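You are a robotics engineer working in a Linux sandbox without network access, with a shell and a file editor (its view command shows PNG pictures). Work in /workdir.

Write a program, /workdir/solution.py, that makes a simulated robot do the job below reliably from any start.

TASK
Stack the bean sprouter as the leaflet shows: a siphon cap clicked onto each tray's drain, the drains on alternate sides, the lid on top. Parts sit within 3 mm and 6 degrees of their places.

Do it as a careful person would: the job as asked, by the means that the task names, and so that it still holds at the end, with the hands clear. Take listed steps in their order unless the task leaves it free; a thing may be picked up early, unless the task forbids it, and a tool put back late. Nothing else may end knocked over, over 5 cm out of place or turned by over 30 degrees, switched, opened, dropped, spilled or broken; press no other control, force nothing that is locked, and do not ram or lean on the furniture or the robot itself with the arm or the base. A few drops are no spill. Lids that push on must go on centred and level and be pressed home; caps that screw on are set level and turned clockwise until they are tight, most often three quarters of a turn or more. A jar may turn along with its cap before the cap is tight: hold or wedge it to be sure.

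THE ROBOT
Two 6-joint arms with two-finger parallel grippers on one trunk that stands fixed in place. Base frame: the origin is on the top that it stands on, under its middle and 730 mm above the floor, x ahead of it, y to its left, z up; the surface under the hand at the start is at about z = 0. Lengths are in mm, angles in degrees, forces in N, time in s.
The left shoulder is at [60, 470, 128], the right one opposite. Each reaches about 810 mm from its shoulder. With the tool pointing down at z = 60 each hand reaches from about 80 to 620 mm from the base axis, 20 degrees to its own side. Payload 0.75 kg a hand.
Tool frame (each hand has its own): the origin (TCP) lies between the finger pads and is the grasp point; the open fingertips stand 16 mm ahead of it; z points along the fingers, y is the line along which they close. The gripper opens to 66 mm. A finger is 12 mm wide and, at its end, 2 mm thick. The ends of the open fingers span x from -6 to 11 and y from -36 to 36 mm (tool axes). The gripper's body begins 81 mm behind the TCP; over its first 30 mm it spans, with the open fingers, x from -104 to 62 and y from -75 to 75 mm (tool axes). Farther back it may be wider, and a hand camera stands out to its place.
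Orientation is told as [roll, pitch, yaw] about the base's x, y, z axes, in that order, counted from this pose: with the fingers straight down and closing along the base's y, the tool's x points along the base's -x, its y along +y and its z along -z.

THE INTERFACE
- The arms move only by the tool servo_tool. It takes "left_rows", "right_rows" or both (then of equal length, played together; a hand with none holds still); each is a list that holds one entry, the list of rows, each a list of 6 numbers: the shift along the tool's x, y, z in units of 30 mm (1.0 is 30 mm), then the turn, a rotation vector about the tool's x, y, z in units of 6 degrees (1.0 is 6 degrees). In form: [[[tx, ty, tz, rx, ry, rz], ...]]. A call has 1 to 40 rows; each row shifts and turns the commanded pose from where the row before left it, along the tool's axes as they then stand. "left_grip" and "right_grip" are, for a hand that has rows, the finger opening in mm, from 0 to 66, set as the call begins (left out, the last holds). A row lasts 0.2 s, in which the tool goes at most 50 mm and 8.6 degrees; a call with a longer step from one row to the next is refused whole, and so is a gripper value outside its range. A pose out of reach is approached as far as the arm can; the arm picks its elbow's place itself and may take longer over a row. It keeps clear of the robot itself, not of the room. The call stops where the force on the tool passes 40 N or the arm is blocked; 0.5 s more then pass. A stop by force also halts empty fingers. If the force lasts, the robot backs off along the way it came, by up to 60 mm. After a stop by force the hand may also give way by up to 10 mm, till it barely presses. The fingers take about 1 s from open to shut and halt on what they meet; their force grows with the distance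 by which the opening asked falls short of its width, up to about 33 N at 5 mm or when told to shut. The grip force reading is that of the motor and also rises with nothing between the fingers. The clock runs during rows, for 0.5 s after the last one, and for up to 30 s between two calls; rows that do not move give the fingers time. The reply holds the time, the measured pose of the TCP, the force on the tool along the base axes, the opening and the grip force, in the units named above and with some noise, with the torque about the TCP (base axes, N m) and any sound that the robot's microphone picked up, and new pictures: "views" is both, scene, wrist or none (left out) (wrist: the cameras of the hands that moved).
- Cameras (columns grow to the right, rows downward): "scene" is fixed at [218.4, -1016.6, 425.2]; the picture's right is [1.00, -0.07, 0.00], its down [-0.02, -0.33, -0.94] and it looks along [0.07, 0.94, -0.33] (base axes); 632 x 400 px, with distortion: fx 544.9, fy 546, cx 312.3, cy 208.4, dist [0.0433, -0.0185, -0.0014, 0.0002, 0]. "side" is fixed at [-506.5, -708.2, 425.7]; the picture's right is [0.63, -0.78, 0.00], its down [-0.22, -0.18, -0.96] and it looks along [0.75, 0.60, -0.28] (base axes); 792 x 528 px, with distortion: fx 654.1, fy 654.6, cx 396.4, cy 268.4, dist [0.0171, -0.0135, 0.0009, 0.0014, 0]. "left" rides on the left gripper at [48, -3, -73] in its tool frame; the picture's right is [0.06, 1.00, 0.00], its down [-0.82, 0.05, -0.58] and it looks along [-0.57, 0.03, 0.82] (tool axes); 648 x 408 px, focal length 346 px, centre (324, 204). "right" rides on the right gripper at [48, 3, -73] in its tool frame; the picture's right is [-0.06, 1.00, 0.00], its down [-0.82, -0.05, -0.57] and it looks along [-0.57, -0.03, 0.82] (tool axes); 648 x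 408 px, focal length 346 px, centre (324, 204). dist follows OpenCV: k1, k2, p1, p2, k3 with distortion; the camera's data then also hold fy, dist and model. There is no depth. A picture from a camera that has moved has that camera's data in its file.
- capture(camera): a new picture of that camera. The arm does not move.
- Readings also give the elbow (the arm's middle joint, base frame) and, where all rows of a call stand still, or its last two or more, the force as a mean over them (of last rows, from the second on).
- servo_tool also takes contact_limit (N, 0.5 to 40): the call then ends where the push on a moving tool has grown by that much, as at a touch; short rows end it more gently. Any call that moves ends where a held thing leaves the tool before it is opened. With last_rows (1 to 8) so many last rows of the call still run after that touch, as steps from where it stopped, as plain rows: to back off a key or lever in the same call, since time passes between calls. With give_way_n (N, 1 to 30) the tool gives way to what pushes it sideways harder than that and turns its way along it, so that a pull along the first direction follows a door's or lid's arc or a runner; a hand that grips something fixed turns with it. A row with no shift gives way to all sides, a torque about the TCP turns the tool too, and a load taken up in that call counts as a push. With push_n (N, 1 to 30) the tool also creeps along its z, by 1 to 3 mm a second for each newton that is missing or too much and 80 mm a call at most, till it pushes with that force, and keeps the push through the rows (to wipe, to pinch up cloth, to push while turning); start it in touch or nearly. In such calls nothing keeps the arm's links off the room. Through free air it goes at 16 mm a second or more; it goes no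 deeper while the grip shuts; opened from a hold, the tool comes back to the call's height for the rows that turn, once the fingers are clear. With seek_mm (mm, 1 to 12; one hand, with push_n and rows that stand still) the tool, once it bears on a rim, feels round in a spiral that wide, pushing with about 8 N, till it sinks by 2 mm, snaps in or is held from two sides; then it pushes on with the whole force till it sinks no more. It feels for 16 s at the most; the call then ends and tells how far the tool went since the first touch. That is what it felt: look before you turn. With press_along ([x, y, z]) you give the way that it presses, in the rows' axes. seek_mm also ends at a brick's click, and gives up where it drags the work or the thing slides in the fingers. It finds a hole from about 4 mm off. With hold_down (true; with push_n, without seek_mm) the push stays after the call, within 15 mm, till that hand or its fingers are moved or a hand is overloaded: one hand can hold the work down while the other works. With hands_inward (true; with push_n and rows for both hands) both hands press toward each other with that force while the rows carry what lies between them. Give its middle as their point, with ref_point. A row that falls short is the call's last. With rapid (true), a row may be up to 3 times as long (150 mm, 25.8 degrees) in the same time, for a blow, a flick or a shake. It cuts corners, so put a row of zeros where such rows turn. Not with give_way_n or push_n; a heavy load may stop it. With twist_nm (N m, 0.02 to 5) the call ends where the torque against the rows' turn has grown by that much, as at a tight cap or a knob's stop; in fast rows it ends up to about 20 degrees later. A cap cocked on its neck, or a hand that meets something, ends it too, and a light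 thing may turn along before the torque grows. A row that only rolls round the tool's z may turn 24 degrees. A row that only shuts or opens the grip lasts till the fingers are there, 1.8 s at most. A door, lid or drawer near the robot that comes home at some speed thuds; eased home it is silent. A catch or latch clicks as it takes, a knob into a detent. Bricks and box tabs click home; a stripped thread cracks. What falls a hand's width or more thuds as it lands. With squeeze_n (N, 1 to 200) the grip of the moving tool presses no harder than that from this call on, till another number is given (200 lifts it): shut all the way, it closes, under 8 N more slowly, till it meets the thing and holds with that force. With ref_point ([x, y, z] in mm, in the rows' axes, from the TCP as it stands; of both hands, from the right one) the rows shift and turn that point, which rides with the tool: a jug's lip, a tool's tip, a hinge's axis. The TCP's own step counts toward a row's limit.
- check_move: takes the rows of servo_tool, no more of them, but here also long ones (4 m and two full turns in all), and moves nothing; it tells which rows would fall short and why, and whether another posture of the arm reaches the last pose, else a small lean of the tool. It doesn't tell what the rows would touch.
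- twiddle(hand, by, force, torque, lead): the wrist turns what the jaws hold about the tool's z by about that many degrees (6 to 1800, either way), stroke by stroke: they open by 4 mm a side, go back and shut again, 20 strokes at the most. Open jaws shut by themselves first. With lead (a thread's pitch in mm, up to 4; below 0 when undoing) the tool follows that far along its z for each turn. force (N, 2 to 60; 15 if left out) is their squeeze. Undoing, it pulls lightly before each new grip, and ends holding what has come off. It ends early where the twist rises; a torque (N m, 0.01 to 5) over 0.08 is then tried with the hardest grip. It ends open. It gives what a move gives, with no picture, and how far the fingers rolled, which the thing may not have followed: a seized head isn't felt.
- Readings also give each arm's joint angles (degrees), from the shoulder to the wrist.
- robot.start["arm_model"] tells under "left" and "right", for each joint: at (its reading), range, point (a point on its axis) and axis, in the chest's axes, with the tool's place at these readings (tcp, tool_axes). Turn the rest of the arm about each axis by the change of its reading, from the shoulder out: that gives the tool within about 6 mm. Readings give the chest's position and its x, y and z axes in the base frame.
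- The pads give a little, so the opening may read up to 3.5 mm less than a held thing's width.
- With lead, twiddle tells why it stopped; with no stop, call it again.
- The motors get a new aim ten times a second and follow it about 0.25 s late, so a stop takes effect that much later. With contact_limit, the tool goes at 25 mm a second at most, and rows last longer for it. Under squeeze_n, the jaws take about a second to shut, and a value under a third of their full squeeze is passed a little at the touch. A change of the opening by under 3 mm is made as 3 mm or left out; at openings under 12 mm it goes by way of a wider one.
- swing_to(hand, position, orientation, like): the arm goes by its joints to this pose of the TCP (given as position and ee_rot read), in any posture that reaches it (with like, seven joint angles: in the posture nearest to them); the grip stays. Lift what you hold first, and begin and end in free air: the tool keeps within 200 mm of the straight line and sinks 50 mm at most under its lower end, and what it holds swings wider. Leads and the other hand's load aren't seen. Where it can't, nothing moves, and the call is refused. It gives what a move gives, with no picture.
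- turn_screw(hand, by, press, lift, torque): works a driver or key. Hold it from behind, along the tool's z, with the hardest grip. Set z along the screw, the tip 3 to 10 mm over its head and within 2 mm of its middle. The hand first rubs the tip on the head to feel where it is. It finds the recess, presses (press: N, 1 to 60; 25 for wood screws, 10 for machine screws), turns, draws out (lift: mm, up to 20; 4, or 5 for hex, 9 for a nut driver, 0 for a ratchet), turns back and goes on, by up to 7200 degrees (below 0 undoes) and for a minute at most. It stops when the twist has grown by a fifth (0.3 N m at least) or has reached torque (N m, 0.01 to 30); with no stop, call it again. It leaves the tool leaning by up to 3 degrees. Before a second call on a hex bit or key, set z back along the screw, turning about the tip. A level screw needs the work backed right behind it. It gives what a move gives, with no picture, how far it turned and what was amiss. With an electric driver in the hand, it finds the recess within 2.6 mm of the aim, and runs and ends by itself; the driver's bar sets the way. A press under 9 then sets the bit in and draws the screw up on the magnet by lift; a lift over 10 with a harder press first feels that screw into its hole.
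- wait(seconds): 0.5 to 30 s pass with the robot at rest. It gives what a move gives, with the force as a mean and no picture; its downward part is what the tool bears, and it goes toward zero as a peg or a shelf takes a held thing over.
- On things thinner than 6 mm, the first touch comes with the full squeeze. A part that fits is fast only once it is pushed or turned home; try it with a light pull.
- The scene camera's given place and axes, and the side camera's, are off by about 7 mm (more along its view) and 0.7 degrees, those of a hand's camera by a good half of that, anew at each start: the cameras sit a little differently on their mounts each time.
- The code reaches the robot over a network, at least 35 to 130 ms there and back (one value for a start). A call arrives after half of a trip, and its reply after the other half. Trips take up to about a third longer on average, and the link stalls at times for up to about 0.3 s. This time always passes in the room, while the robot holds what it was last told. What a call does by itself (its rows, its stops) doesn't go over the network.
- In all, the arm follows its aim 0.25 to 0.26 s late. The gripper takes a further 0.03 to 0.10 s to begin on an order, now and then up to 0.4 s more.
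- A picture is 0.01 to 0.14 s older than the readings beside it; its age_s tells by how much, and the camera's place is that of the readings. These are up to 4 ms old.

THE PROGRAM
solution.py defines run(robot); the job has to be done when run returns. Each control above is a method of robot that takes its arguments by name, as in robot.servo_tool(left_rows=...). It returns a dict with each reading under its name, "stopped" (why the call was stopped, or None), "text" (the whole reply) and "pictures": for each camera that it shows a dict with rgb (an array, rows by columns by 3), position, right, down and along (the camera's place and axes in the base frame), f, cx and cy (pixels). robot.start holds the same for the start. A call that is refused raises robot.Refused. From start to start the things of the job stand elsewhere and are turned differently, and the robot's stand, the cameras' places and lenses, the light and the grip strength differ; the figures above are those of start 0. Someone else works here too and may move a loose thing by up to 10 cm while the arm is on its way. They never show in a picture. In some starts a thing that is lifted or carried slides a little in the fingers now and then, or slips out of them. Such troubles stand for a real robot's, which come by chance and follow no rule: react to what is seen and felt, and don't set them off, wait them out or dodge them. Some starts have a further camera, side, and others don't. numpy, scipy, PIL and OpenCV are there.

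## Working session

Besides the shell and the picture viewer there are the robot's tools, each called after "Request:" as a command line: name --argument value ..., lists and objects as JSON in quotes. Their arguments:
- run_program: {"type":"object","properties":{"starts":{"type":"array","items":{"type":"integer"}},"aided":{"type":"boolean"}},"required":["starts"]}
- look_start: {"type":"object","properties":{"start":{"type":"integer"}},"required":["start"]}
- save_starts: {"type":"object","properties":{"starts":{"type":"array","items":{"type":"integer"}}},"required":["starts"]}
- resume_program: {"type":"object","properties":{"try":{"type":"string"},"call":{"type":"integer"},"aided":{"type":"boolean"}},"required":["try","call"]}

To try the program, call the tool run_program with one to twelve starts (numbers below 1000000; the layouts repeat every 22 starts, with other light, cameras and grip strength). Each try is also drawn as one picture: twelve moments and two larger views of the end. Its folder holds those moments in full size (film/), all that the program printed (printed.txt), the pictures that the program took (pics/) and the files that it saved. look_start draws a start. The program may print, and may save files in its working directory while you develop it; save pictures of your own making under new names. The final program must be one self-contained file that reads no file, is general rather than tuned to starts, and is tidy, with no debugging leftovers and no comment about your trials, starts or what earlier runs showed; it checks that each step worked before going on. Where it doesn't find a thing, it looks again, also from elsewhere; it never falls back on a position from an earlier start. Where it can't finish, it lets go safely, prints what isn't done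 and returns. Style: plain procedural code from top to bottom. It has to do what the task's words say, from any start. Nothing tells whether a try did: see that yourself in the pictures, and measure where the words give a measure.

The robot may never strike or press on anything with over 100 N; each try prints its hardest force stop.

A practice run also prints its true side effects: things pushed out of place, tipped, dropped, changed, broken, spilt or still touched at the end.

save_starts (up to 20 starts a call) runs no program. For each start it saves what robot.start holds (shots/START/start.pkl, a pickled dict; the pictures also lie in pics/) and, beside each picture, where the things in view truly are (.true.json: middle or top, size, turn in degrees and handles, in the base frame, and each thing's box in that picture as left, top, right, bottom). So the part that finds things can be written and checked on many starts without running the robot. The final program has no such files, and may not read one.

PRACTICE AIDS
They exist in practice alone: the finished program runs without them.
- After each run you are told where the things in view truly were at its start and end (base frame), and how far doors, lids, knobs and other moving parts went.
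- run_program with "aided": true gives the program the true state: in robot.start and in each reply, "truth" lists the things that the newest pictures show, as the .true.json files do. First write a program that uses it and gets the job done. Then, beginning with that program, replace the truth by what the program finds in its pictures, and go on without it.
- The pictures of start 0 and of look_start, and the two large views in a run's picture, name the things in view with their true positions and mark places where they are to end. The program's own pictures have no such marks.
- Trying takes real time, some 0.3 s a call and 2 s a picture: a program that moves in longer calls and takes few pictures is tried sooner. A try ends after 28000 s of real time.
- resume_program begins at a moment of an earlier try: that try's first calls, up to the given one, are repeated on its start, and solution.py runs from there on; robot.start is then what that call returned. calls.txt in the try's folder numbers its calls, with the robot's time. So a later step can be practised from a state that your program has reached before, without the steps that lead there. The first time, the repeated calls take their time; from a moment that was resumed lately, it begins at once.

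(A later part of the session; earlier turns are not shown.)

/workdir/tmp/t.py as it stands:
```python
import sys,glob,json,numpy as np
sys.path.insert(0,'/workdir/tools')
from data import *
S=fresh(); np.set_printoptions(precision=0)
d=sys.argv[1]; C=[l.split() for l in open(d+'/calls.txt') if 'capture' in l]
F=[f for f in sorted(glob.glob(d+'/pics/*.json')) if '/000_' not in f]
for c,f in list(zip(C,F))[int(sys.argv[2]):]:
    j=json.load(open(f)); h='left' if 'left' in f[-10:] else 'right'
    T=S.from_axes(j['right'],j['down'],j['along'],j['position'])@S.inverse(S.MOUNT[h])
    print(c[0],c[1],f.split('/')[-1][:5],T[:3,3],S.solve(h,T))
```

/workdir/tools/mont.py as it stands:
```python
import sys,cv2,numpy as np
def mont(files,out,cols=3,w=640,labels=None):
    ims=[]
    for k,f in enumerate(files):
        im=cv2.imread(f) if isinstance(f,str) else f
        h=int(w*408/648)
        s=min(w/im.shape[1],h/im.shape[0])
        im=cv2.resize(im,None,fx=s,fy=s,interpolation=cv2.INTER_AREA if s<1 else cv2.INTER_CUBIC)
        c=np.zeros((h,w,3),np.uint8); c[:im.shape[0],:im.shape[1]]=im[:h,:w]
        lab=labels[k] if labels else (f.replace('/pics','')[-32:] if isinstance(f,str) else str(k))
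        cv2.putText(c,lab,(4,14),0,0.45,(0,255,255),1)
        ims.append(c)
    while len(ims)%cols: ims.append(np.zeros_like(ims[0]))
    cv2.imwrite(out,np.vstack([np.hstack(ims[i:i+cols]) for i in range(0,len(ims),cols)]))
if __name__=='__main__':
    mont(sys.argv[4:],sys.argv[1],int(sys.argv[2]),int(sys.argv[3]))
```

Request:
run_program --starts '[238,239,240,241,242,243,244,245,246,247,248,249]'

```text
start 238: the program ran to its end; ended at 1083 s after 489 calls; force stops 0; side effects: none; picture: runs/055_start238/film.png
truly, at the start (base frame, mm): sprouter drip dish middle [271.0, 28.0, 23.0], turned 3.0 degrees; green sprouting tray middle [162.0, 197.0, 23.0], turned 155.0 degrees; yellow sprouting tray middle [277.0, 404.0, 23.0], turned -169.0 degrees; orange sprouting tray middle [305.0, -146.0, 23.0], turned -175.0 degrees; vented sprouter lid middle [335.0, -436.0, 15.0], turned -95.0 degrees; siphon cap middle [89.0, -258.0, 9.0], turned -10.0 degrees; siphon cap middle [211.0, -327.0, 9.0], turned -63.0 degrees; siphon cap middle [149.0, -77.0, 9.0], turned -13.0 degrees; leaflet middle [553.0, 12.0, 133.0], turned -92.0 degrees; peg rack middle [208.0, -281.0, 9.0], turned -81.0 degrees
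truly, at the end (base frame, mm): sprouter drip dish middle [271.0, 26.0, 23.0], turned 3.0 degrees; green sprouting tray middle [270.0, 25.0, 62.0], turned -177.0 degrees; yellow sprouting tray middle [271.0, 26.0, 102.0], turned 3.0 degrees; orange sprouting tray middle [271.0, 26.0, 142.0], turned -177.0 degrees; vented sprouter lid middle [271.0, 26.0, 174.0], turned 3.0 degrees; siphon cap middle [316.0, 28.0, 100.0], turned 41.0 degrees; siphon cap middle [226.0, 24.0, 140.0], turned 10.0 degrees; siphon cap middle [225.0, 23.0, 60.0], turned -80.0 degrees; peg rack middle [208.0, -281.0, 9.0], turned -81.0 degrees; red plug middle [245.0, -670.0, 8.0], turned -90.0 degrees; red plug middle [245.0, -750.0, 8.0], turned -90.0 degrees; red lead middle [124.0, -710.0, 3.0]
Trying again: green is not where it was.
The sprouter is stacked.

start 239: the program ran to its end; ended at 968 s after 441 calls; force stops 0; side effects: none; picture: runs/055_start239/film.png
truly, at the start (base frame, mm): sprouter drip dish middle [287.0, 12.0, 23.0], turned 172.0 degrees; green sprouting tray middle [160.0, 155.0, 23.0], turned -3.0 degrees; yellow sprouting tray middle [274.0, 377.0, 23.0], turned -136.0 degrees; orange sprouting tray middle [228.0, -142.0, 23.0], turned -5.0 degrees; vented sprouter lid middle [311.0, -378.0, 15.0], turned 174.0 degrees; siphon cap middle [364.0, -83.0, 9.0], turned 14.0 degrees; siphon cap middle [417.0, -254.0, 9.0], turned 30.0 degrees; siphon cap middle [252.0, -209.0, 9.0], turned -101.0 degrees; leaflet middle [519.0, 57.0, 133.0], turned -88.0 degrees; peg rack middle [252.0, -268.0, 9.0], turned -83.0 degrees
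truly, at the end (base frame, mm): sprouter drip dish middle [287.0, 12.0, 23.0], turned 172.0 degrees; green sprouting tray middle [288.0, 12.0, 62.0], turned 172.0 degrees; yellow sprouting tray middle [289.0, 11.0, 102.0], turned -8.0 degrees; orange sprouting tray middle [289.0, 12.0, 142.0], turned 172.0 degrees; vented sprouter lid middle [289.0, 11.0, 174.0], turned -8.0 degrees; siphon cap middle [333.0, 5.0, 100.0], turned -8.0 degrees; siphon cap middle [244.0, 18.0, 60.0], turned -7.0 degrees; peg rack middle [252.0, -268.0, 9.0], turned -83.0 degrees; red plug middle [245.0, -670.0, 8.0], turned -90.0 degrees; red plug middle [245.0, -750.0, 8.0], turned -90.0 degrees; red lead middle [124.0, -710.0, 3.0]
The sprouter is stacked.

start 240: the program ran to its end; ended at 906 s after 432 calls; force stops 0; side effects: none; picture: runs/055_start240/film.png
truly, at the start (base frame, mm): sprouter drip dish middle [180.0, -5.0, 23.0], turned 176.0 degrees; green sprouting tray middle [197.0, 257.0, 23.0], turned -173.0 degrees; yellow sprouting tray middle [384.0, 436.0, 23.0], turned -68.0 degrees; orange sprouting tray middle [278.0, -145.0, 23.0], turned -6.0 degrees; vented sprouter lid middle [260.0, -451.0, 15.0], turned -97.0 degrees; siphon cap middle [424.0, -228.0, 9.0], turned 130.0 degrees; siphon cap middle [398.0, -309.0, 9.0], turned 179.0 degrees; siphon cap middle [316.0, -316.0, 9.0], turned -27.0 degrees; leaflet middle [529.0, 91.0, 133.0], turned -74.0 degrees; peg rack middle [278.0, -278.0, 9.0], turned -90.0 degrees
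truly, at the end (base frame, mm): sprouter drip dish middle [180.0, -5.0, 23.0], turned 176.0 degrees; green sprouting tray middle [181.0, -5.0, 62.0], turned -4.0 degrees; yellow sprouting tray middle [180.0, -4.0, 102.0], turned 176.0 degrees; orange sprouting tray middle [180.0, -5.0, 142.0], turned -4.0 degrees; vented sprouter lid middle [181.0, -5.0, 174.0], turned -4.0 degrees; siphon cap middle [226.0, -8.0, 60.0], turned -81.0 degrees; siphon cap middle [135.0, -1.0, 100.0], turned 178.0 degrees; siphon cap middle [225.0, -8.0, 140.0], turned -7.0 degrees; peg rack middle [278.0, -278.0, 9.0], turned -90.0 degrees; red plug middle [245.0, -670.0, 8.0], turned -90.0 degrees; red plug middle [245.0, -750.0, 8.0], turned -90.0 degrees; red lead middle [124.0, -710.0, 3.0]
The sprouter is stacked.

start 241: the program ran to its end; ended at 948 s after 428 calls; force stops 0; side effects: none; picture: runs/055_start241/film.png
truly, at the start (base frame, mm): sprouter drip dish middle [172.0, 25.0, 23.0], turned -121.0 degrees; green sprouting tray middle [288.0, 254.0, 23.0], turned 19.0 degrees; yellow sprouting tray middle [352.0, 439.0, 23.0], turned 144.0 degrees; orange sprouting tray middle [256.0, -153.0, 23.0], turned 170.0 degrees; vented sprouter lid middle [256.0, -456.0, 15.0], turned 69.0 degrees; siphon cap middle [424.0, -268.0, 9.0], turned -164.0 degrees; siphon cap middle [158.0, -296.0, 9.0], turned -103.0 degrees; siphon cap middle [131.0, -219.0, 9.0], turned -25.0 degrees; leaflet middle [551.0, 12.0, 133.0], turned -94.0 degrees; peg rack middle [278.0, -278.0, 9.0], turned -90.0 degrees
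truly, at the end (base frame, mm): sprouter drip dish middle [173.0, 25.0, 23.0], turned -122.0 degrees; green sprouting tray middle [173.0, 25.0, 62.0], turned -123.0 degrees; yellow sprouting tray middle [175.0, 25.0, 102.0], turned 57.0 degrees; orange sprouting tray middle [174.0, 24.0, 142.0], turned -123.0 degrees; vented sprouter lid middle [174.0, 25.0, 174.0], turned 57.0 degrees; siphon cap middle [149.0, -13.0, 60.0], turned -165.0 degrees; siphon cap middle [199.0, 63.0, 100.0], turned 17.0 degrees; siphon cap middle [149.0, -13.0, 140.0], turned -115.0 degrees; peg rack middle [278.0, -278.0, 9.0], turned -90.0 degrees; red plug middle [245.0, -670.0, 8.0], turned -90.0 degrees; red lead middle [124.0, -710.0, 3.0]
The sprouter is stacked.

start 242: the program ran to its end; ended at 1037 s after 507 calls; force stops 0; side effects: none; picture: runs/055_start242/film.png
truly, at the start (base frame, mm): sprouter drip dish middle [234.0, 12.0, 23.0], turned -96.0 degrees; green sprouting tray middle [270.0, 222.0, 23.0], turned 108.0 degrees; yellow sprouting tray middle [277.0, 425.0, 23.0], turned 146.0 degrees; orange sprouting tray middle [323.0, -176.0, 23.0], turned 4.0 degrees; vented sprouter lid middle [461.0, -394.0, 15.0], turned -126.0 degrees; siphon cap middle [161.0, -363.0, 9.0], turned 109.0 degrees; siphon cap middle [156.0, -197.0, 9.0], turned -35.0 degrees; siphon cap middle [143.0, -295.0, 9.0], turned 27.0 degrees; leaflet middle [525.0, -16.0, 133.0], turned -92.0 degrees; peg rack middle [278.0, -278.0, 9.0], turned -90.0 degrees
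truly, at the end (base frame, mm): sprouter drip dish middle [236.0, 12.0, 23.0], turned -96.0 degrees; green sprouting tray middle [236.0, 12.0, 62.0], turned -96.0 degrees; yellow sprouting tray middle [236.0, 12.0, 102.0], turned 84.0 degrees; orange sprouting tray middle [235.0, 13.0, 142.0], turned -96.0 degrees; vented sprouter lid middle [236.0, 12.0, 174.0], turned -96.0 degrees; siphon cap middle [230.0, -32.0, 140.0], turned 143.0 degrees; siphon cap middle [231.0, -33.0, 60.0], turned -172.0 degrees; siphon cap middle [241.0, 57.0, 100.0], turned -129.0 degrees; peg rack middle [278.0, -278.0, 9.0], turned -90.0 degrees; red plug middle [245.0, -670.0, 8.0], turned -90.0 degrees; red plug middle [245.0, -750.0, 8.0], turned -90.0 degrees; red lead middle [124.0, -710.0, 3.0]
Trying again: the right arm was stopped: stopped in row 6 (right hand): the held thing left the tool; the commanded pose is now the measured one.
The sprouter is stacked.

start 243: the program ran to its end; ended at 956 s after 441 calls; force stops 0; side effects: none; picture: runs/055_start243/film.png
truly, at the start (base frame, mm): sprouter drip dish middle [221.0, 3.0, 23.0], turned 165.0 degrees; green sprouting tray middle [277.0, 182.0, 23.0], turned -30.0 degrees; yellow sprouting tray middle [364.0, 403.0, 23.0], turned -31.0 degrees; orange sprouting tray middle [153.0, -151.0, 23.0], turned 179.0 degrees; vented sprouter lid middle [361.0, -450.0, 15.0], turned -161.0 degrees; siphon cap middle [299.0, -280.0, 14.0], turned 22.0 degrees; siphon cap middle [367.0, -52.0, 9.0], turned 53.0 degrees; siphon cap middle [167.0, -356.0, 9.0], turned -7.0 degrees; leaflet middle [539.0, -33.0, 133.0], turned -101.0 degrees; peg rack middle [219.0, -291.0, 9.0], turned -83.0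 degrees
truly, at the end (base frame, mm): sprouter drip dish middle [220.0, 1.0, 23.0], turned 166.0 degrees; green sprouting tray middle [220.0, 1.0, 62.0], turned 166.0 degrees; yellow sprouting tray middle [221.0, 1.0, 102.0], turned -14.0 degrees; orange sprouting tray middle [221.0, 0.0, 142.0], turned 166.0 degrees; vented sprouter lid middle [221.0, 1.0, 174.0], turned -14.0 degrees; siphon cap middle [177.0, 12.0, 140.0], turned 165.0 degrees; siphon cap middle [177.0, 12.0, 60.0], turned 65.0 degrees; siphon cap middle [265.0, -10.0, 100.0], turned 107.0 degrees; peg rack middle [219.0, -291.0, 9.0], turned -83.0 degrees; red plug middle [245.0, -670.0, 8.0], turned -90.0 degrees; red plug middle [245.0, -750.0, 8.0], turned -90.0 degrees; red lead middle [124.0, -710.0, 3.0]
Trying again: cap2 is not where it was.
The sprouter is stacked.

start 244: the program ran to its end; ended at 1064 s after 489 calls; force stops 0; side effects: none; picture: runs/055_start244/film.png
truly, at the start (base frame, mm): sprouter drip dish middle [245.0, -49.0, 23.0], turned -138.0 degrees; green sprouting tray middle [179.0, 131.0, 23.0], turned 1.0 degrees; yellow sprouting tray middle [420.0, 281.0, 23.0], turned 45.0 degrees; orange sprouting tray middle [298.0, -230.0, 23.0], turned 178.0 degrees; vented sprouter lid middle [337.0, -488.0, 15.0], turned 143.0 degrees; siphon cap middle [202.0, -416.0, 9.0], turned -39.0 degrees; siphon cap middle [190.0, -315.0, 9.0], turned 170.0 degrees; siphon cap middle [237.0, -374.0, 9.0], turned 178.0 degrees; leaflet middle [540.0, -81.0, 133.0], turned -86.0 degrees; peg rack middle [278.0, -328.0, 9.0], turned -90.0 degrees
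truly, at the end (base frame, mm): sprouter drip dish middle [244.0, -49.0, 23.0], turned -137.0 degrees; green sprouting tray middle [244.0, -49.0, 62.0], turned -138.0 degrees; yellow sprouting tray middle [245.0, -50.0, 102.0], turned 42.0 degrees; orange sprouting tray middle [245.0, -51.0, 142.0], turned -138.0 degrees; vented sprouter lid middle [245.0, -50.0, 174.0], turned -138.0 degrees; siphon cap middle [211.0, -81.0, 140.0], turned -13.0 degrees; siphon cap middle [278.0, -19.0, 100.0], turned -96.0 degrees; siphon cap middle [211.0, -79.0, 60.0], turned 71.0 degrees; peg rack middle [278.0, -328.0, 9.0], turned -90.0 degrees; red plug middle [245.0, -720.0, 8.0], turned -90.0 degrees; red lead middle [124.0, -760.0, 3.0]; red plug middle [245.0, -800.0, 8.0], turned -90.0 degrees
Trying again: cap1 is not where it was.
The sprouter is stacked.

start 245: the program ran to its end; ended at 1009 s after 498 calls; force stops 0; side effects: none; picture: runs/055_start245/film.png
truly, at the start (base frame, mm): sprouter drip dish middle [296.0, 5.0, 23.0], turned -71.0 degrees; green sprouting tray middle [296.0, 185.0, 23.0], turned -5.0 degrees; yellow sprouting tray middle [294.0, 371.0, 23.0], turned -156.0 degrees; orange sprouting tray middle [239.0, -182.0, 23.0], turned 1.0 degrees; vented sprouter lid middle [364.0, -416.0, 15.0], turned 157.0 degrees; siphon cap middle [186.0, -297.0, 9.0], turned -163.0 degrees; siphon cap middle [382.0, -168.0, 9.0], turned -153.0 degrees; siphon cap middle [190.0, -375.0, 9.0], turned 62.0 degrees; peg rack middle [278.0, -278.0, 9.0], turned -90.0 degrees; leaflet middle [543.0, -5.0, 133.0], turned -94.0 degrees
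truly, at the end (base frame, mm): sprouter drip dish middle [297.0, 2.0, 23.0], turned -71.0 degrees; green sprouting tray middle [298.0, 2.0, 62.0], turned -71.0 degrees; yellow sprouting tray middle [297.0, 2.0, 102.0], turned 109.0 degrees; orange sprouting tray middle [297.0, 1.0, 142.0], turned -71.0 degrees; vented sprouter lid middle [297.0, 1.0, 174.0], turned -71.0 degrees; siphon cap middle [282.0, 44.0, 100.0], turned 81.0 degrees; siphon cap middle [313.0, -41.0, 60.0], turned -30.0 degrees; siphon cap middle [312.0, -42.0, 140.0], turned 85.0 degrees; peg rack middle [278.0, -278.0, 9.0], turned -90.0 degrees; red plug middle [245.0, -670.0, 8.0], turned -90.0 degrees; red plug middle [245.0, -750.0, 8.0], turned -90.0 degrees; red lead middle [124.0, -710.0, 3.0]
The sprouter is stacked.

start 246: the program ran to its end; ended at 989 s after 485 calls; force stops 0; side effects: none; picture: runs/055_start246/film.png
truly, at the start (base frame, mm): sprouter drip dish middle [250.0, 29.0, 23.0], turned -26.0 degrees; green sprouting tray middle [194.0, 204.0, 23.0], turned 7.0 degrees; yellow sprouting tray middle [267.0, 413.0, 23.0], turned 31.0 degrees; orange sprouting tray middle [231.0, -148.0, 23.0], turned 88.0 degrees; vented sprouter lid middle [382.0, -410.0, 15.0], turned 125.0 degrees; siphon cap middle [332.0, -126.0, 9.0], turned 145.0 degrees; siphon cap middle [148.0, -150.0, 9.0], turned -126.0 degrees; siphon cap middle [135.0, -87.0, 9.0], turned 15.0 degrees; peg rack middle [278.0, -278.0, 9.0], turned -90.0 degrees; leaflet middle [533.0, 106.0, 133.0], turned -79.0 degrees
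truly, at the end (base frame, mm): sprouter drip dish middle [250.0, 29.0, 23.0], turned -26.0 degrees; green sprouting tray middle [251.0, 30.0, 62.0], turned -26.0 degrees; yellow sprouting tray middle [252.0, 29.0, 102.0], turned 154.0 degrees; orange sprouting tray middle [252.0, 30.0, 142.0], turned -25.0 degrees; vented sprouter lid middle [252.0, 30.0, 174.0], turned 154.0 degrees; siphon cap middle [211.0, 49.0, 100.0], turned -52.0 degrees; siphon cap middle [292.0, 11.0, 140.0], turned 174.0 degrees; siphon cap middle [292.0, 10.0, 60.0], turned 168.0 degrees; peg rack middle [278.0, -278.0, 9.0], turned -90.0 degrees; red plug middle [245.0, -670.0, 8.0], turned -90.0 degrees; red lead middle [124.0, -710.0, 3.0]
The sprouter is stacked.

start 247: the program ran to its end; ended at 998 s after 481 calls; force stops 0; side effects: none; picture: runs/055_start247/film.png
truly, at the start (base frame, mm): sprouter drip dish middle [230.0, -21.0, 23.0], turned -95.0 degrees; green sprouting tray middle [211.0, 204.0, 23.0], turned 178.0 degrees; yellow sprouting tray middle [293.0, 388.0, 23.0], turned 157.0 degrees; orange sprouting tray middle [175.0, -225.0, 23.0], turned 174.0 degrees; vented sprouter lid middle [269.0, -434.0, 15.0], turned -174.0 degrees; siphon cap middle [400.0, -344.0, 9.0], turned -38.0 degrees; siphon cap middle [247.0, -526.0, 9.0], turned 110.0 degrees; siphon cap middle [178.0, -336.0, 9.0], turned -23.0 degrees; peg rack middle [314.0, -334.0, 9.0], turned -90.0 degrees; leaflet middle [534.0, -26.0, 133.0], turned -108.0 degrees; red plug middle [245.0, -720.0, 8.0], turned -90.0 degrees
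truly, at the end (base frame, mm): sprouter drip dish middle [234.0, -25.0, 23.0], turned -96.0 degrees; green sprouting tray middle [234.0, -24.0, 62.0], turned -96.0 degrees; yellow sprouting tray middle [234.0, -25.0, 102.0], turned 84.0 degrees; orange sprouting tray middle [234.0, -24.0, 142.0], turned -96.0 degrees; vented sprouter lid middle [233.0, -25.0, 174.0], turned -96.0 degrees; siphon cap middle [229.0, -69.0, 140.0], turned 117.0 degrees; siphon cap middle [229.0, -69.0, 60.0], turned 161.0 degrees; siphon cap middle [239.0, 20.0, 100.0], turned 27.0 degrees; peg rack middle [312.0, -334.0, 9.0], turned -91.0 degrees; red plug middle [245.0, -720.0, 8.0], turned -90.0 degrees; red lead middle [124.0, -760.0, 3.0]; red plug middle [245.0, -800.0, 8.0], turned -90.0 degrees
The sprouter is stacked.

start 248: the program ran to its end; ended at 927 s after 457 calls; force stops 0; side effects: none; picture: runs/055_start248/film.png
truly, at the start (base frame, mm): sprouter drip dish middle [200.0, -8.0, 23.0], turned -12.0 degrees; green sprouting tray middle [288.0, 158.0, 23.0], turned 170.0 degrees; yellow sprouting tray middle [236.0, 321.0, 23.0], turned 4.0 degrees; orange sprouting tray middle [224.0, -182.0, 23.0], turned 0.0 degrees; vented sprouter lid middle [277.0, -458.0, 15.0], turned -32.0 degrees; siphon cap middle [331.0, -43.0, 9.0], turned -82.0 degrees; siphon cap middle [137.0, -306.0, 9.0], turned -30.0 degrees; siphon cap middle [382.0, -243.0, 9.0], turned 15.0 degrees; leaflet middle [536.0, -6.0, 133.0], turned -84.0 degrees; peg rack middle [278.0, -278.0, 9.0], turned -90.0 degrees; red plug middle [245.0, -670.0, 8.0], turned -90.0 degrees
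truly, at the end (base frame, mm): sprouter drip dish middle [199.0, -8.0, 23.0], turned -12.0 degrees; green sprouting tray middle [200.0, -7.0, 62.0], turned -12.0 degrees; yellow sprouting tray middle [200.0, -7.0, 102.0], turned 168.0 degrees; orange sprouting tray middle [199.0, -7.0, 142.0], turned -12.0 degrees; vented sprouter lid middle [200.0, -7.0, 174.0], turned -12.0 degrees; siphon cap middle [156.0, 3.0, 100.0], turned -91.0 degrees; siphon cap middle [243.0, -16.0, 140.0], turned 9.0 degrees; siphon cap middle [244.0, -16.0, 60.0], turned -79.0 degrees; peg rack middle [278.0, -278.0, 9.0], turned -90.0 degrees; red plug middle [245.0, -670.0, 8.0], turned -90.0 degrees; red plug middle [245.0, -750.0, 8.0], turned -90.0 degrees; red lead middle [124.0, -710.0, 3.0]
The sprouter is stacked.

start 249: the program ran to its end; ended at 1018 s after 483 calls; force stops 0; side effects: none; picture: runs/055_start249/film.png
truly, at the start (base frame, mm): sprouter drip dish middle [293.0, -3.0, 23.0], turned -92.0 degrees; green sprouting tray middle [225.0, 171.0, 23.0], turned 0.0 degrees; yellow sprouting tray middle [240.0, 325.0, 23.0], turned -180.0 degrees; orange sprouting tray middle [281.0, -165.0, 23.0], turned 1.0 degrees; vented sprouter lid middle [429.0, -440.0, 15.0], turned -173.0 degrees; siphon cap middle [141.0, -92.0, 9.0], turned 49.0 degrees; siphon cap middle [164.0, -7.0, 9.0], turned -59.0 degrees; siphon cap middle [366.0, -309.0, 9.0], turned 171.0 degrees; leaflet middle [507.0, 37.0, 133.0], turned -81.0 degrees; peg rack middle [278.0, -278.0, 9.0], turned -90.0 degrees
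truly, at the end (base frame, mm): sprouter drip dish middle [294.0, -3.0, 23.0], turned -92.0 degrees; green sprouting tray middle [293.0, -2.0, 62.0], turned -92.0 degrees; yellow sprouting tray middle [293.0, -3.0, 102.0], turned 87.0 degrees; orange sprouting tray middle [294.0, -2.0, 142.0], turned -93.0 degrees; vented sprouter lid middle [294.0, -2.0, 174.0], turned -93.0 degrees; siphon cap middle [295.0, 42.0, 100.0], turned -63.0 degrees; siphon cap middle [291.0, -47.0, 60.0], turned 37.0 degrees; siphon cap middle [292.0, -47.0, 140.0], turned -13.0 degrees; red plug middle [245.0, -670.0, 8.0], turned -90.0 degrees; peg rack middle [278.0, -278.0, 9.0], turned -90.0 degrees; red plug middle [245.0, -750.0, 8.0], turned -90.0 degrees; red lead middle [124.0, -710.0, 3.0]
The sprouter is stacked.
```

View /workdir/runs/055_start247/film.png

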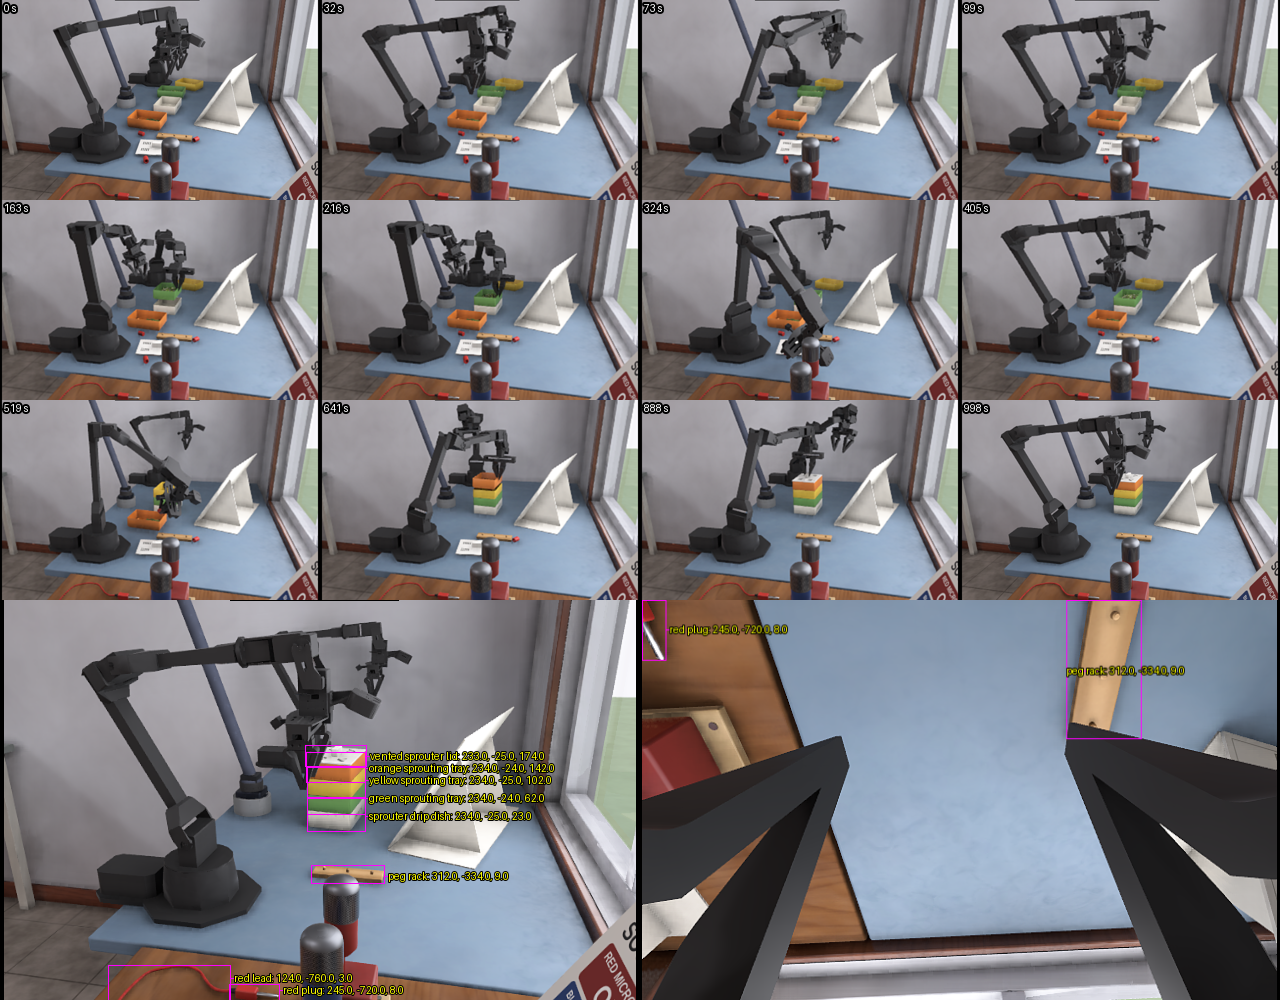

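```bash
cd /workdir && export OMP_NUM_THREADS=1; for s in 239 242 247; do echo == $s; cat runs/055_start$s/printed.txt; grep -n -i "snap\|thud\|click\|stopped\|left the" runs/055_start$s/calls.txt | cut -c1-200 | head; ls runs/055_start$s/pics/*.png | wc -l; done; tail -3 runs/055_start239/calls.txt | cut -c1-200; grep capture runs/055_start239/calls.txt | tail -22 | cut -c1-80; ls runs/055_start239/pics/*.png | tail -22
```

```text
== 239
The sprouter is stacked.
89
== 242
Trying again: the right arm was stopped: stopped in row 6 (right hand): the held thing left the tool; the commanded pose is now the measured one.
The sprouter is stacked.
97
== 247
The sprouter is stacked.
94
439 958.0 s servo_tool
440 966.3 s servo_tool
441 968.4 s servo_tool
298 680.5 s capture
303 701.5 s capture
306 711.4 s capture
317 734.8 s capture
325 751.2 s capture
334 769.8 s capture
343 788.1 s capture
351 798.0 s capture
353 804.0 s capture
370 838.5 s capture
382 864.2 s capture
385 873.2 s capture
393 883.2 s capture
396 894.8 s capture
400 898.3 s capture
402 899.8 s capture
404 901.8 s capture
407 918.9 s capture
408 919.3 s capture
409 919.5 s capture
435 947.6 s capture
438 952.2 s capture
runs/055_start239/pics/341_left.png
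runs/055_start239/pics/346_right.png
runs/055_start239/pics/350_right.png
runs/055_start239/pics/361_right.png
runs/055_start239/pics/370_right.png
runs/055_start239/pics/379_right.png
runs/055_start239/pics/389_right.png
runs/055_start239/pics/397_right.png
runs/055_start239/pics/399_right.png
runs/055_start239/pics/417_left.png
runs/055_start239/pics/429_right.png
runs/055_start239/pics/432_right.png
runs/055_start239/pics/441_left.png
runs/055_start239/pics/444_left.png
runs/055_start239/pics/448_left.png
runs/055_start239/pics/450_left.png
runs/055_start239/pics/452_left.png
runs/055_start239/pics/455_left.png
runs/055_start239/pics/456_left.png
runs/055_start239/pics/457_left.png
runs/055_start239/pics/484_left.png
runs/055_start239/pics/487_left.png
```

```bash
cd /workdir && export OMP_NUM_THREADS=1; P=runs/055_start239/pics; python3 tools/mont.py tmp/a.png 3 640 $P/389_right.png $P/397_right.png $P/399_right.png $P/417_left.png $P/441_left.png $P/487_left.png; python3 tmp/t.py runs/055_start242 21 | cut -c1-110 | head -80
```

```text
48 134.2 063_l [270. 256. 243.] [-47.  -9.  98.   2.  95.  43.]
51 143.7 067_l [219. 201.  89.] [-58.  -3. 121.  -2.  61.  13.]
59 153.5 076_r [ 131. -100.  210.] [ 87.  -4. 101. -16.  73.  42.]
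61 162.4 079_r [ 130. -100.  210.] [ 87.  -4. 101. -16.  73.  42.]
65 165.7 083_r [ 130. -100.  209.] [ 87.  -4. 101. -16.  73.  43.]
67 166.9 085_r [ 130. -100.  209.] [ 87.  -4. 101. -16.  73.  43.]
69 168.8 087_r [ 130. -100.  209.] [ 87.  -4. 101. -16.  73.  43.]
72 182.8 091_r [130. -99. 209.] [ 87.  -4. 101. -16.  73.  43.]
75 187.1 095_r [130. -99. 209.] [ 87.  -4. 101. -16.  73.  43.]
80 212.2 102_r [ 227. -235.   92.] [  36.    3.  120.   27.   76. -129.]
84 226.6 107_r [ 170. -205.   55.] [ 69.  -1. 127.  -3.  57. 102.]
93 250.6 117_r [ 155. -209.   49.] [  71.   -2.  129.   -2.   56. -111.]
102 274.8 128_r [ 161. -196.   63.] [100.   5. 134. -54.  66. 132.]
112 294.9 139_r [ 159. -208.   51.] [ 39.  -2. 145.  63.  53.  46.]
120 313.2 148_r [ 164. -209.   62.] [ 70.  -3. 128.  -2.  58.  67.]
127 321.9 155_r [ 164. -207.   48.] [ 70.  -1. 128.  -2.  56.  66.]
129 328.2 157_r [238. -41. 142.] [ 69.  24.  72.  -3.  87. 160.]
144 348.8 174_r [237. -39. 136.] [ 69.  24.  74.  -2.  85. 155.]
156 375.5 187_l [240. 434. 243.] [ -9. -30. 116.  -2.  99.   6.]
159 384.3 190_l [311. 462.  90.] [  0. -14. 132.  -3.  61.  35.]
167 394.1 199_r [ 134. -102.  247.] [ 86.  -5.  94. -15.  80.  40.]
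169 401.9 201_r [ 133. -102.  247.] [ 87.  -5.  94. -15.  80.  40.]
173 405.4 205_r [ 133. -102.  247.] [ 87.  -5.  94. -15.  80.  40.]
175 406.6 207_r [ 133. -102.  247.] [ 87.  -5.  94. -15.  80.  40.]
177 408.5 209_r [ 133. -102.  247.] [ 87.  -5.  94. -15.  80.  40.]
180 423.4 213_r [ 133. -101.  247.] [ 87.  -5.  94. -15.  80.  40.]
183 428.2 216_r [ 133. -101.  247.] [ 87.  -4.  94. -15.  80.  40.]
189 455.1 223_r [ 218. -258.   99.] [  48.   10.  109.    7.   94. -166.]
193 468.6 228_r [ 155. -296.   53.] [ 63. -18. 144.  -3.  56.  34.]
204 488.1 239_r [ 159. -294.   50.] [ 62. -16. 144.  -2.  55. -60.]
214 512.4 250_r [ 164. -280.   64.] [ 86.  10. 127. -27.  86. 155.]
224 532.7 261_r [ 164. -299.   51.] [ 25.   2. 140.  35.  75.  30.]
232 548.6 270_r [ 162. -299.   59.] [ 53. -14. 140.   7.  63.  46.]
241 559.8 279_r [ 161. -299.   51.] [ 53. -12. 141.   7.  61.  45.]
243 566.1 281_r [244.  46. 178.] [ 69.  39.  40.   3.  96. 148.]
256 596.5 295_l [236.  53. 178.] [-66.  18.  75.  -2.  86. -67.]
269 623.6 309_r [ 305. -272.  223.] [ 36. -12. 104.   4.  82. -42.]
272 634.9 312_r [ 331. -125.   89.] [50. 25. 82.  4. 82. 42.]
282 646.8 323_l [104.  47. 317.] [-87.  15.  53.   7. 109. -69.]
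284 655.1 325_l [104.  47. 317.] [-87.  15.  53.   7. 109. -69.]
288 658.4 329_l [103.  47. 317.] [-87.  15.  53.   7. 109. -69.]
290 659.6 331_l [103.  47. 317.] [-87.  15.  53.   7. 109. -69.]
292 661.5 333_l [103.  47. 317.] [-87.  15.  53.   7. 109. -69.]
295 676.8 336_l [103.  47. 316.] [-87.  15.  53.   7. 109. -69.]
298 681.2 340_l [103.  47. 316.] [-87.  15.  53.   7. 109. -69.]
303 705.7 345_r [ 135. -294.  104.] [ 88.  -7. 131. -20.  87. 152.]
306 711.1 348_r [ 167. -352.   64.] [ 80.   5. 137. -25.  86. 160.]
317 736.9 360_r [ 196. -315.   55.] [ 54.  12. 121.  -6.  89.  -7.]
326 755.4 370_r [ 192. -332.   60.] [ 48. -20. 145.  -2.  58.  45.]
334 765.5 378_r [ 190. -332.   50.] [ 49. -19. 146.  -2.  55.  46.]
336 771.4 380_r [234. -38. 224.] [ 69.  26.  54.  -2. 104. -19.]
351 792.5 396_r [235. -36. 212.] [ 69.  25.  58.  -2. 100.  -9.]
364 817.4 409_r [ 372. -400.  223.] [ 16. -12. 104.  -5.  81.  13.]
367 828.6 412_r [ 463. -393.   75.] [  7.  13. 103.   8.  60. -54.]
382 858.1 428_r [ 361. -402.  244.] [ 18. -19. 108.  -8.  77.  17.]
384 865.3 430_r [ 513. -480.  248.] [  -7.   33.   40.   15.  120. -123.]
387 877.3 433_r [ 460. -294.  250.] [ 32.  25.  54. -19. 113. 115.]
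390 890.9 437_r [ 426. -382.  239.] [ 13.   8.  78.   1. 101.  41.]
393 901.6 440_r [ 465. -396.   75.] [  7.  13. 103.   7.  59. -54.]
403 913.7 450_l [285. 185. 296.] [-40.  -6.  88. -22.  89.  64.]
405 921.2 452_l [285. 184. 296.] [-40.  -6.  88. -22.  89.  64.]
409 924.7 456_l [285. 184. 296.] [-40.  -6.  88. -22.  89.  64.]
414 929.1 461_l [285. 184. 295.] [-40.  -6.  88. -22.  89.  64.]
417 932.8 465_l [285. 184. 295.] [-40.  -6.  87. -22.  89.  64.]
418 933.1 466_l [285. 184. 295.] [-40.  -6.  87. -22.  89.  64.]
419 933.4 467_l [285. 184. 295.] [-40.  -6.  87. -22.  89.  64.]
443 958.4 491_l [285. 184. 294.] [-40.  -6.  88. -22.  89.  64.]
448 964.0 496_l [285. 184. 294.] [-40.  -6.  88. -22.  89.  64.]
472 988.8 521_l [285. 183. 294.] [-40.  -6.  88. -22.  89.  64.]
478 995.3 527_l [285. 183. 294.] [-40.  -6.  88. -22.  89.  64.]
501 1019.2 550_l [285. 183. 294.] [-40.  -6.  88. -22.  89.  64.]
504 1023.7 553_l [285. 183. 294.] [-40.  -6.  88. -22.  89.  64.]
```

View /workdir/tmp/a.png

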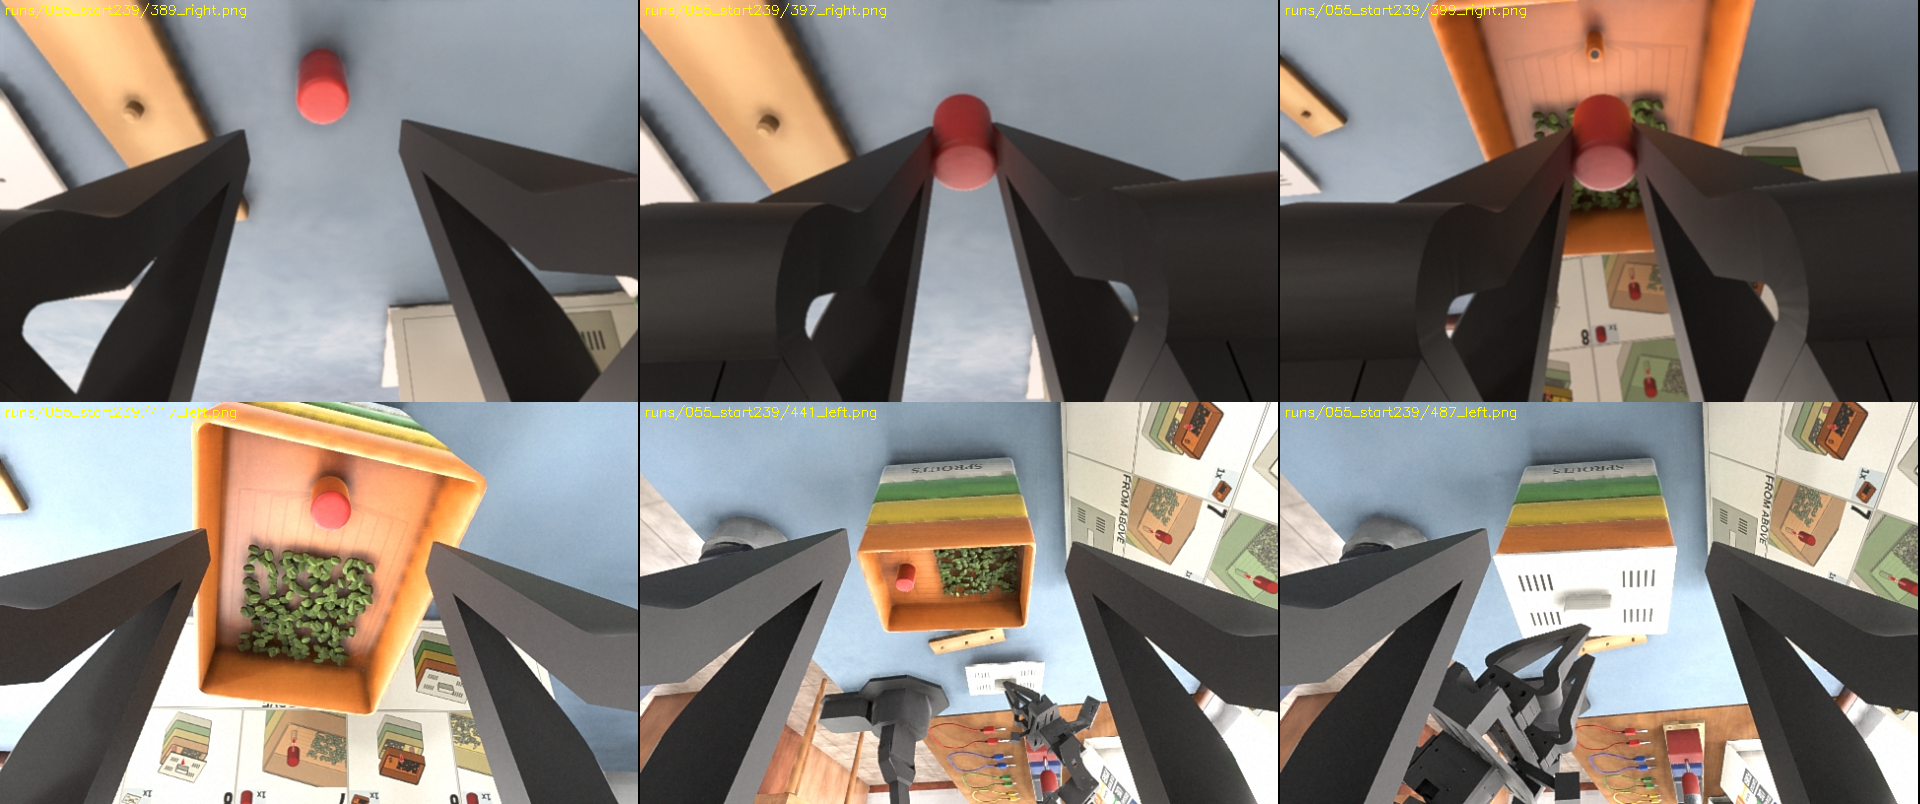

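View /workdir/start0/pics/000_scene.png

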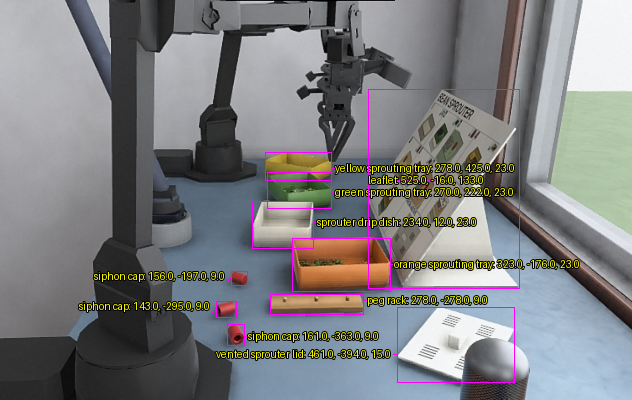

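```bash
cd /workdir && export OMP_NUM_THREADS=1; P=runs/055_start242/pics; python3 tools/mont.py tmp/a.png 3 560 $P/412_right.png $P/428_right.png $P/440_right.png; sed -n 368,383p runs/055_start242/calls.txt
```

```text
368 829.7 s servo_tool
369 830.8 s servo_tool
370 831.8 s servo_tool
371 833.4 s servo_tool
372 834.5 s servo_tool
373 835.5 s servo_tool
374 836.5 s servo_tool
375 838.5 s servo_tool
376 840.6 s servo_tool
377 847.5 s servo_tool
378 849.2 s servo_tool
379 853.3 s servo_tool
380 855.7 s servo_tool
381 858.0 s servo_tool
382 858.1 s capture
383 865.2 s servo_tool
```

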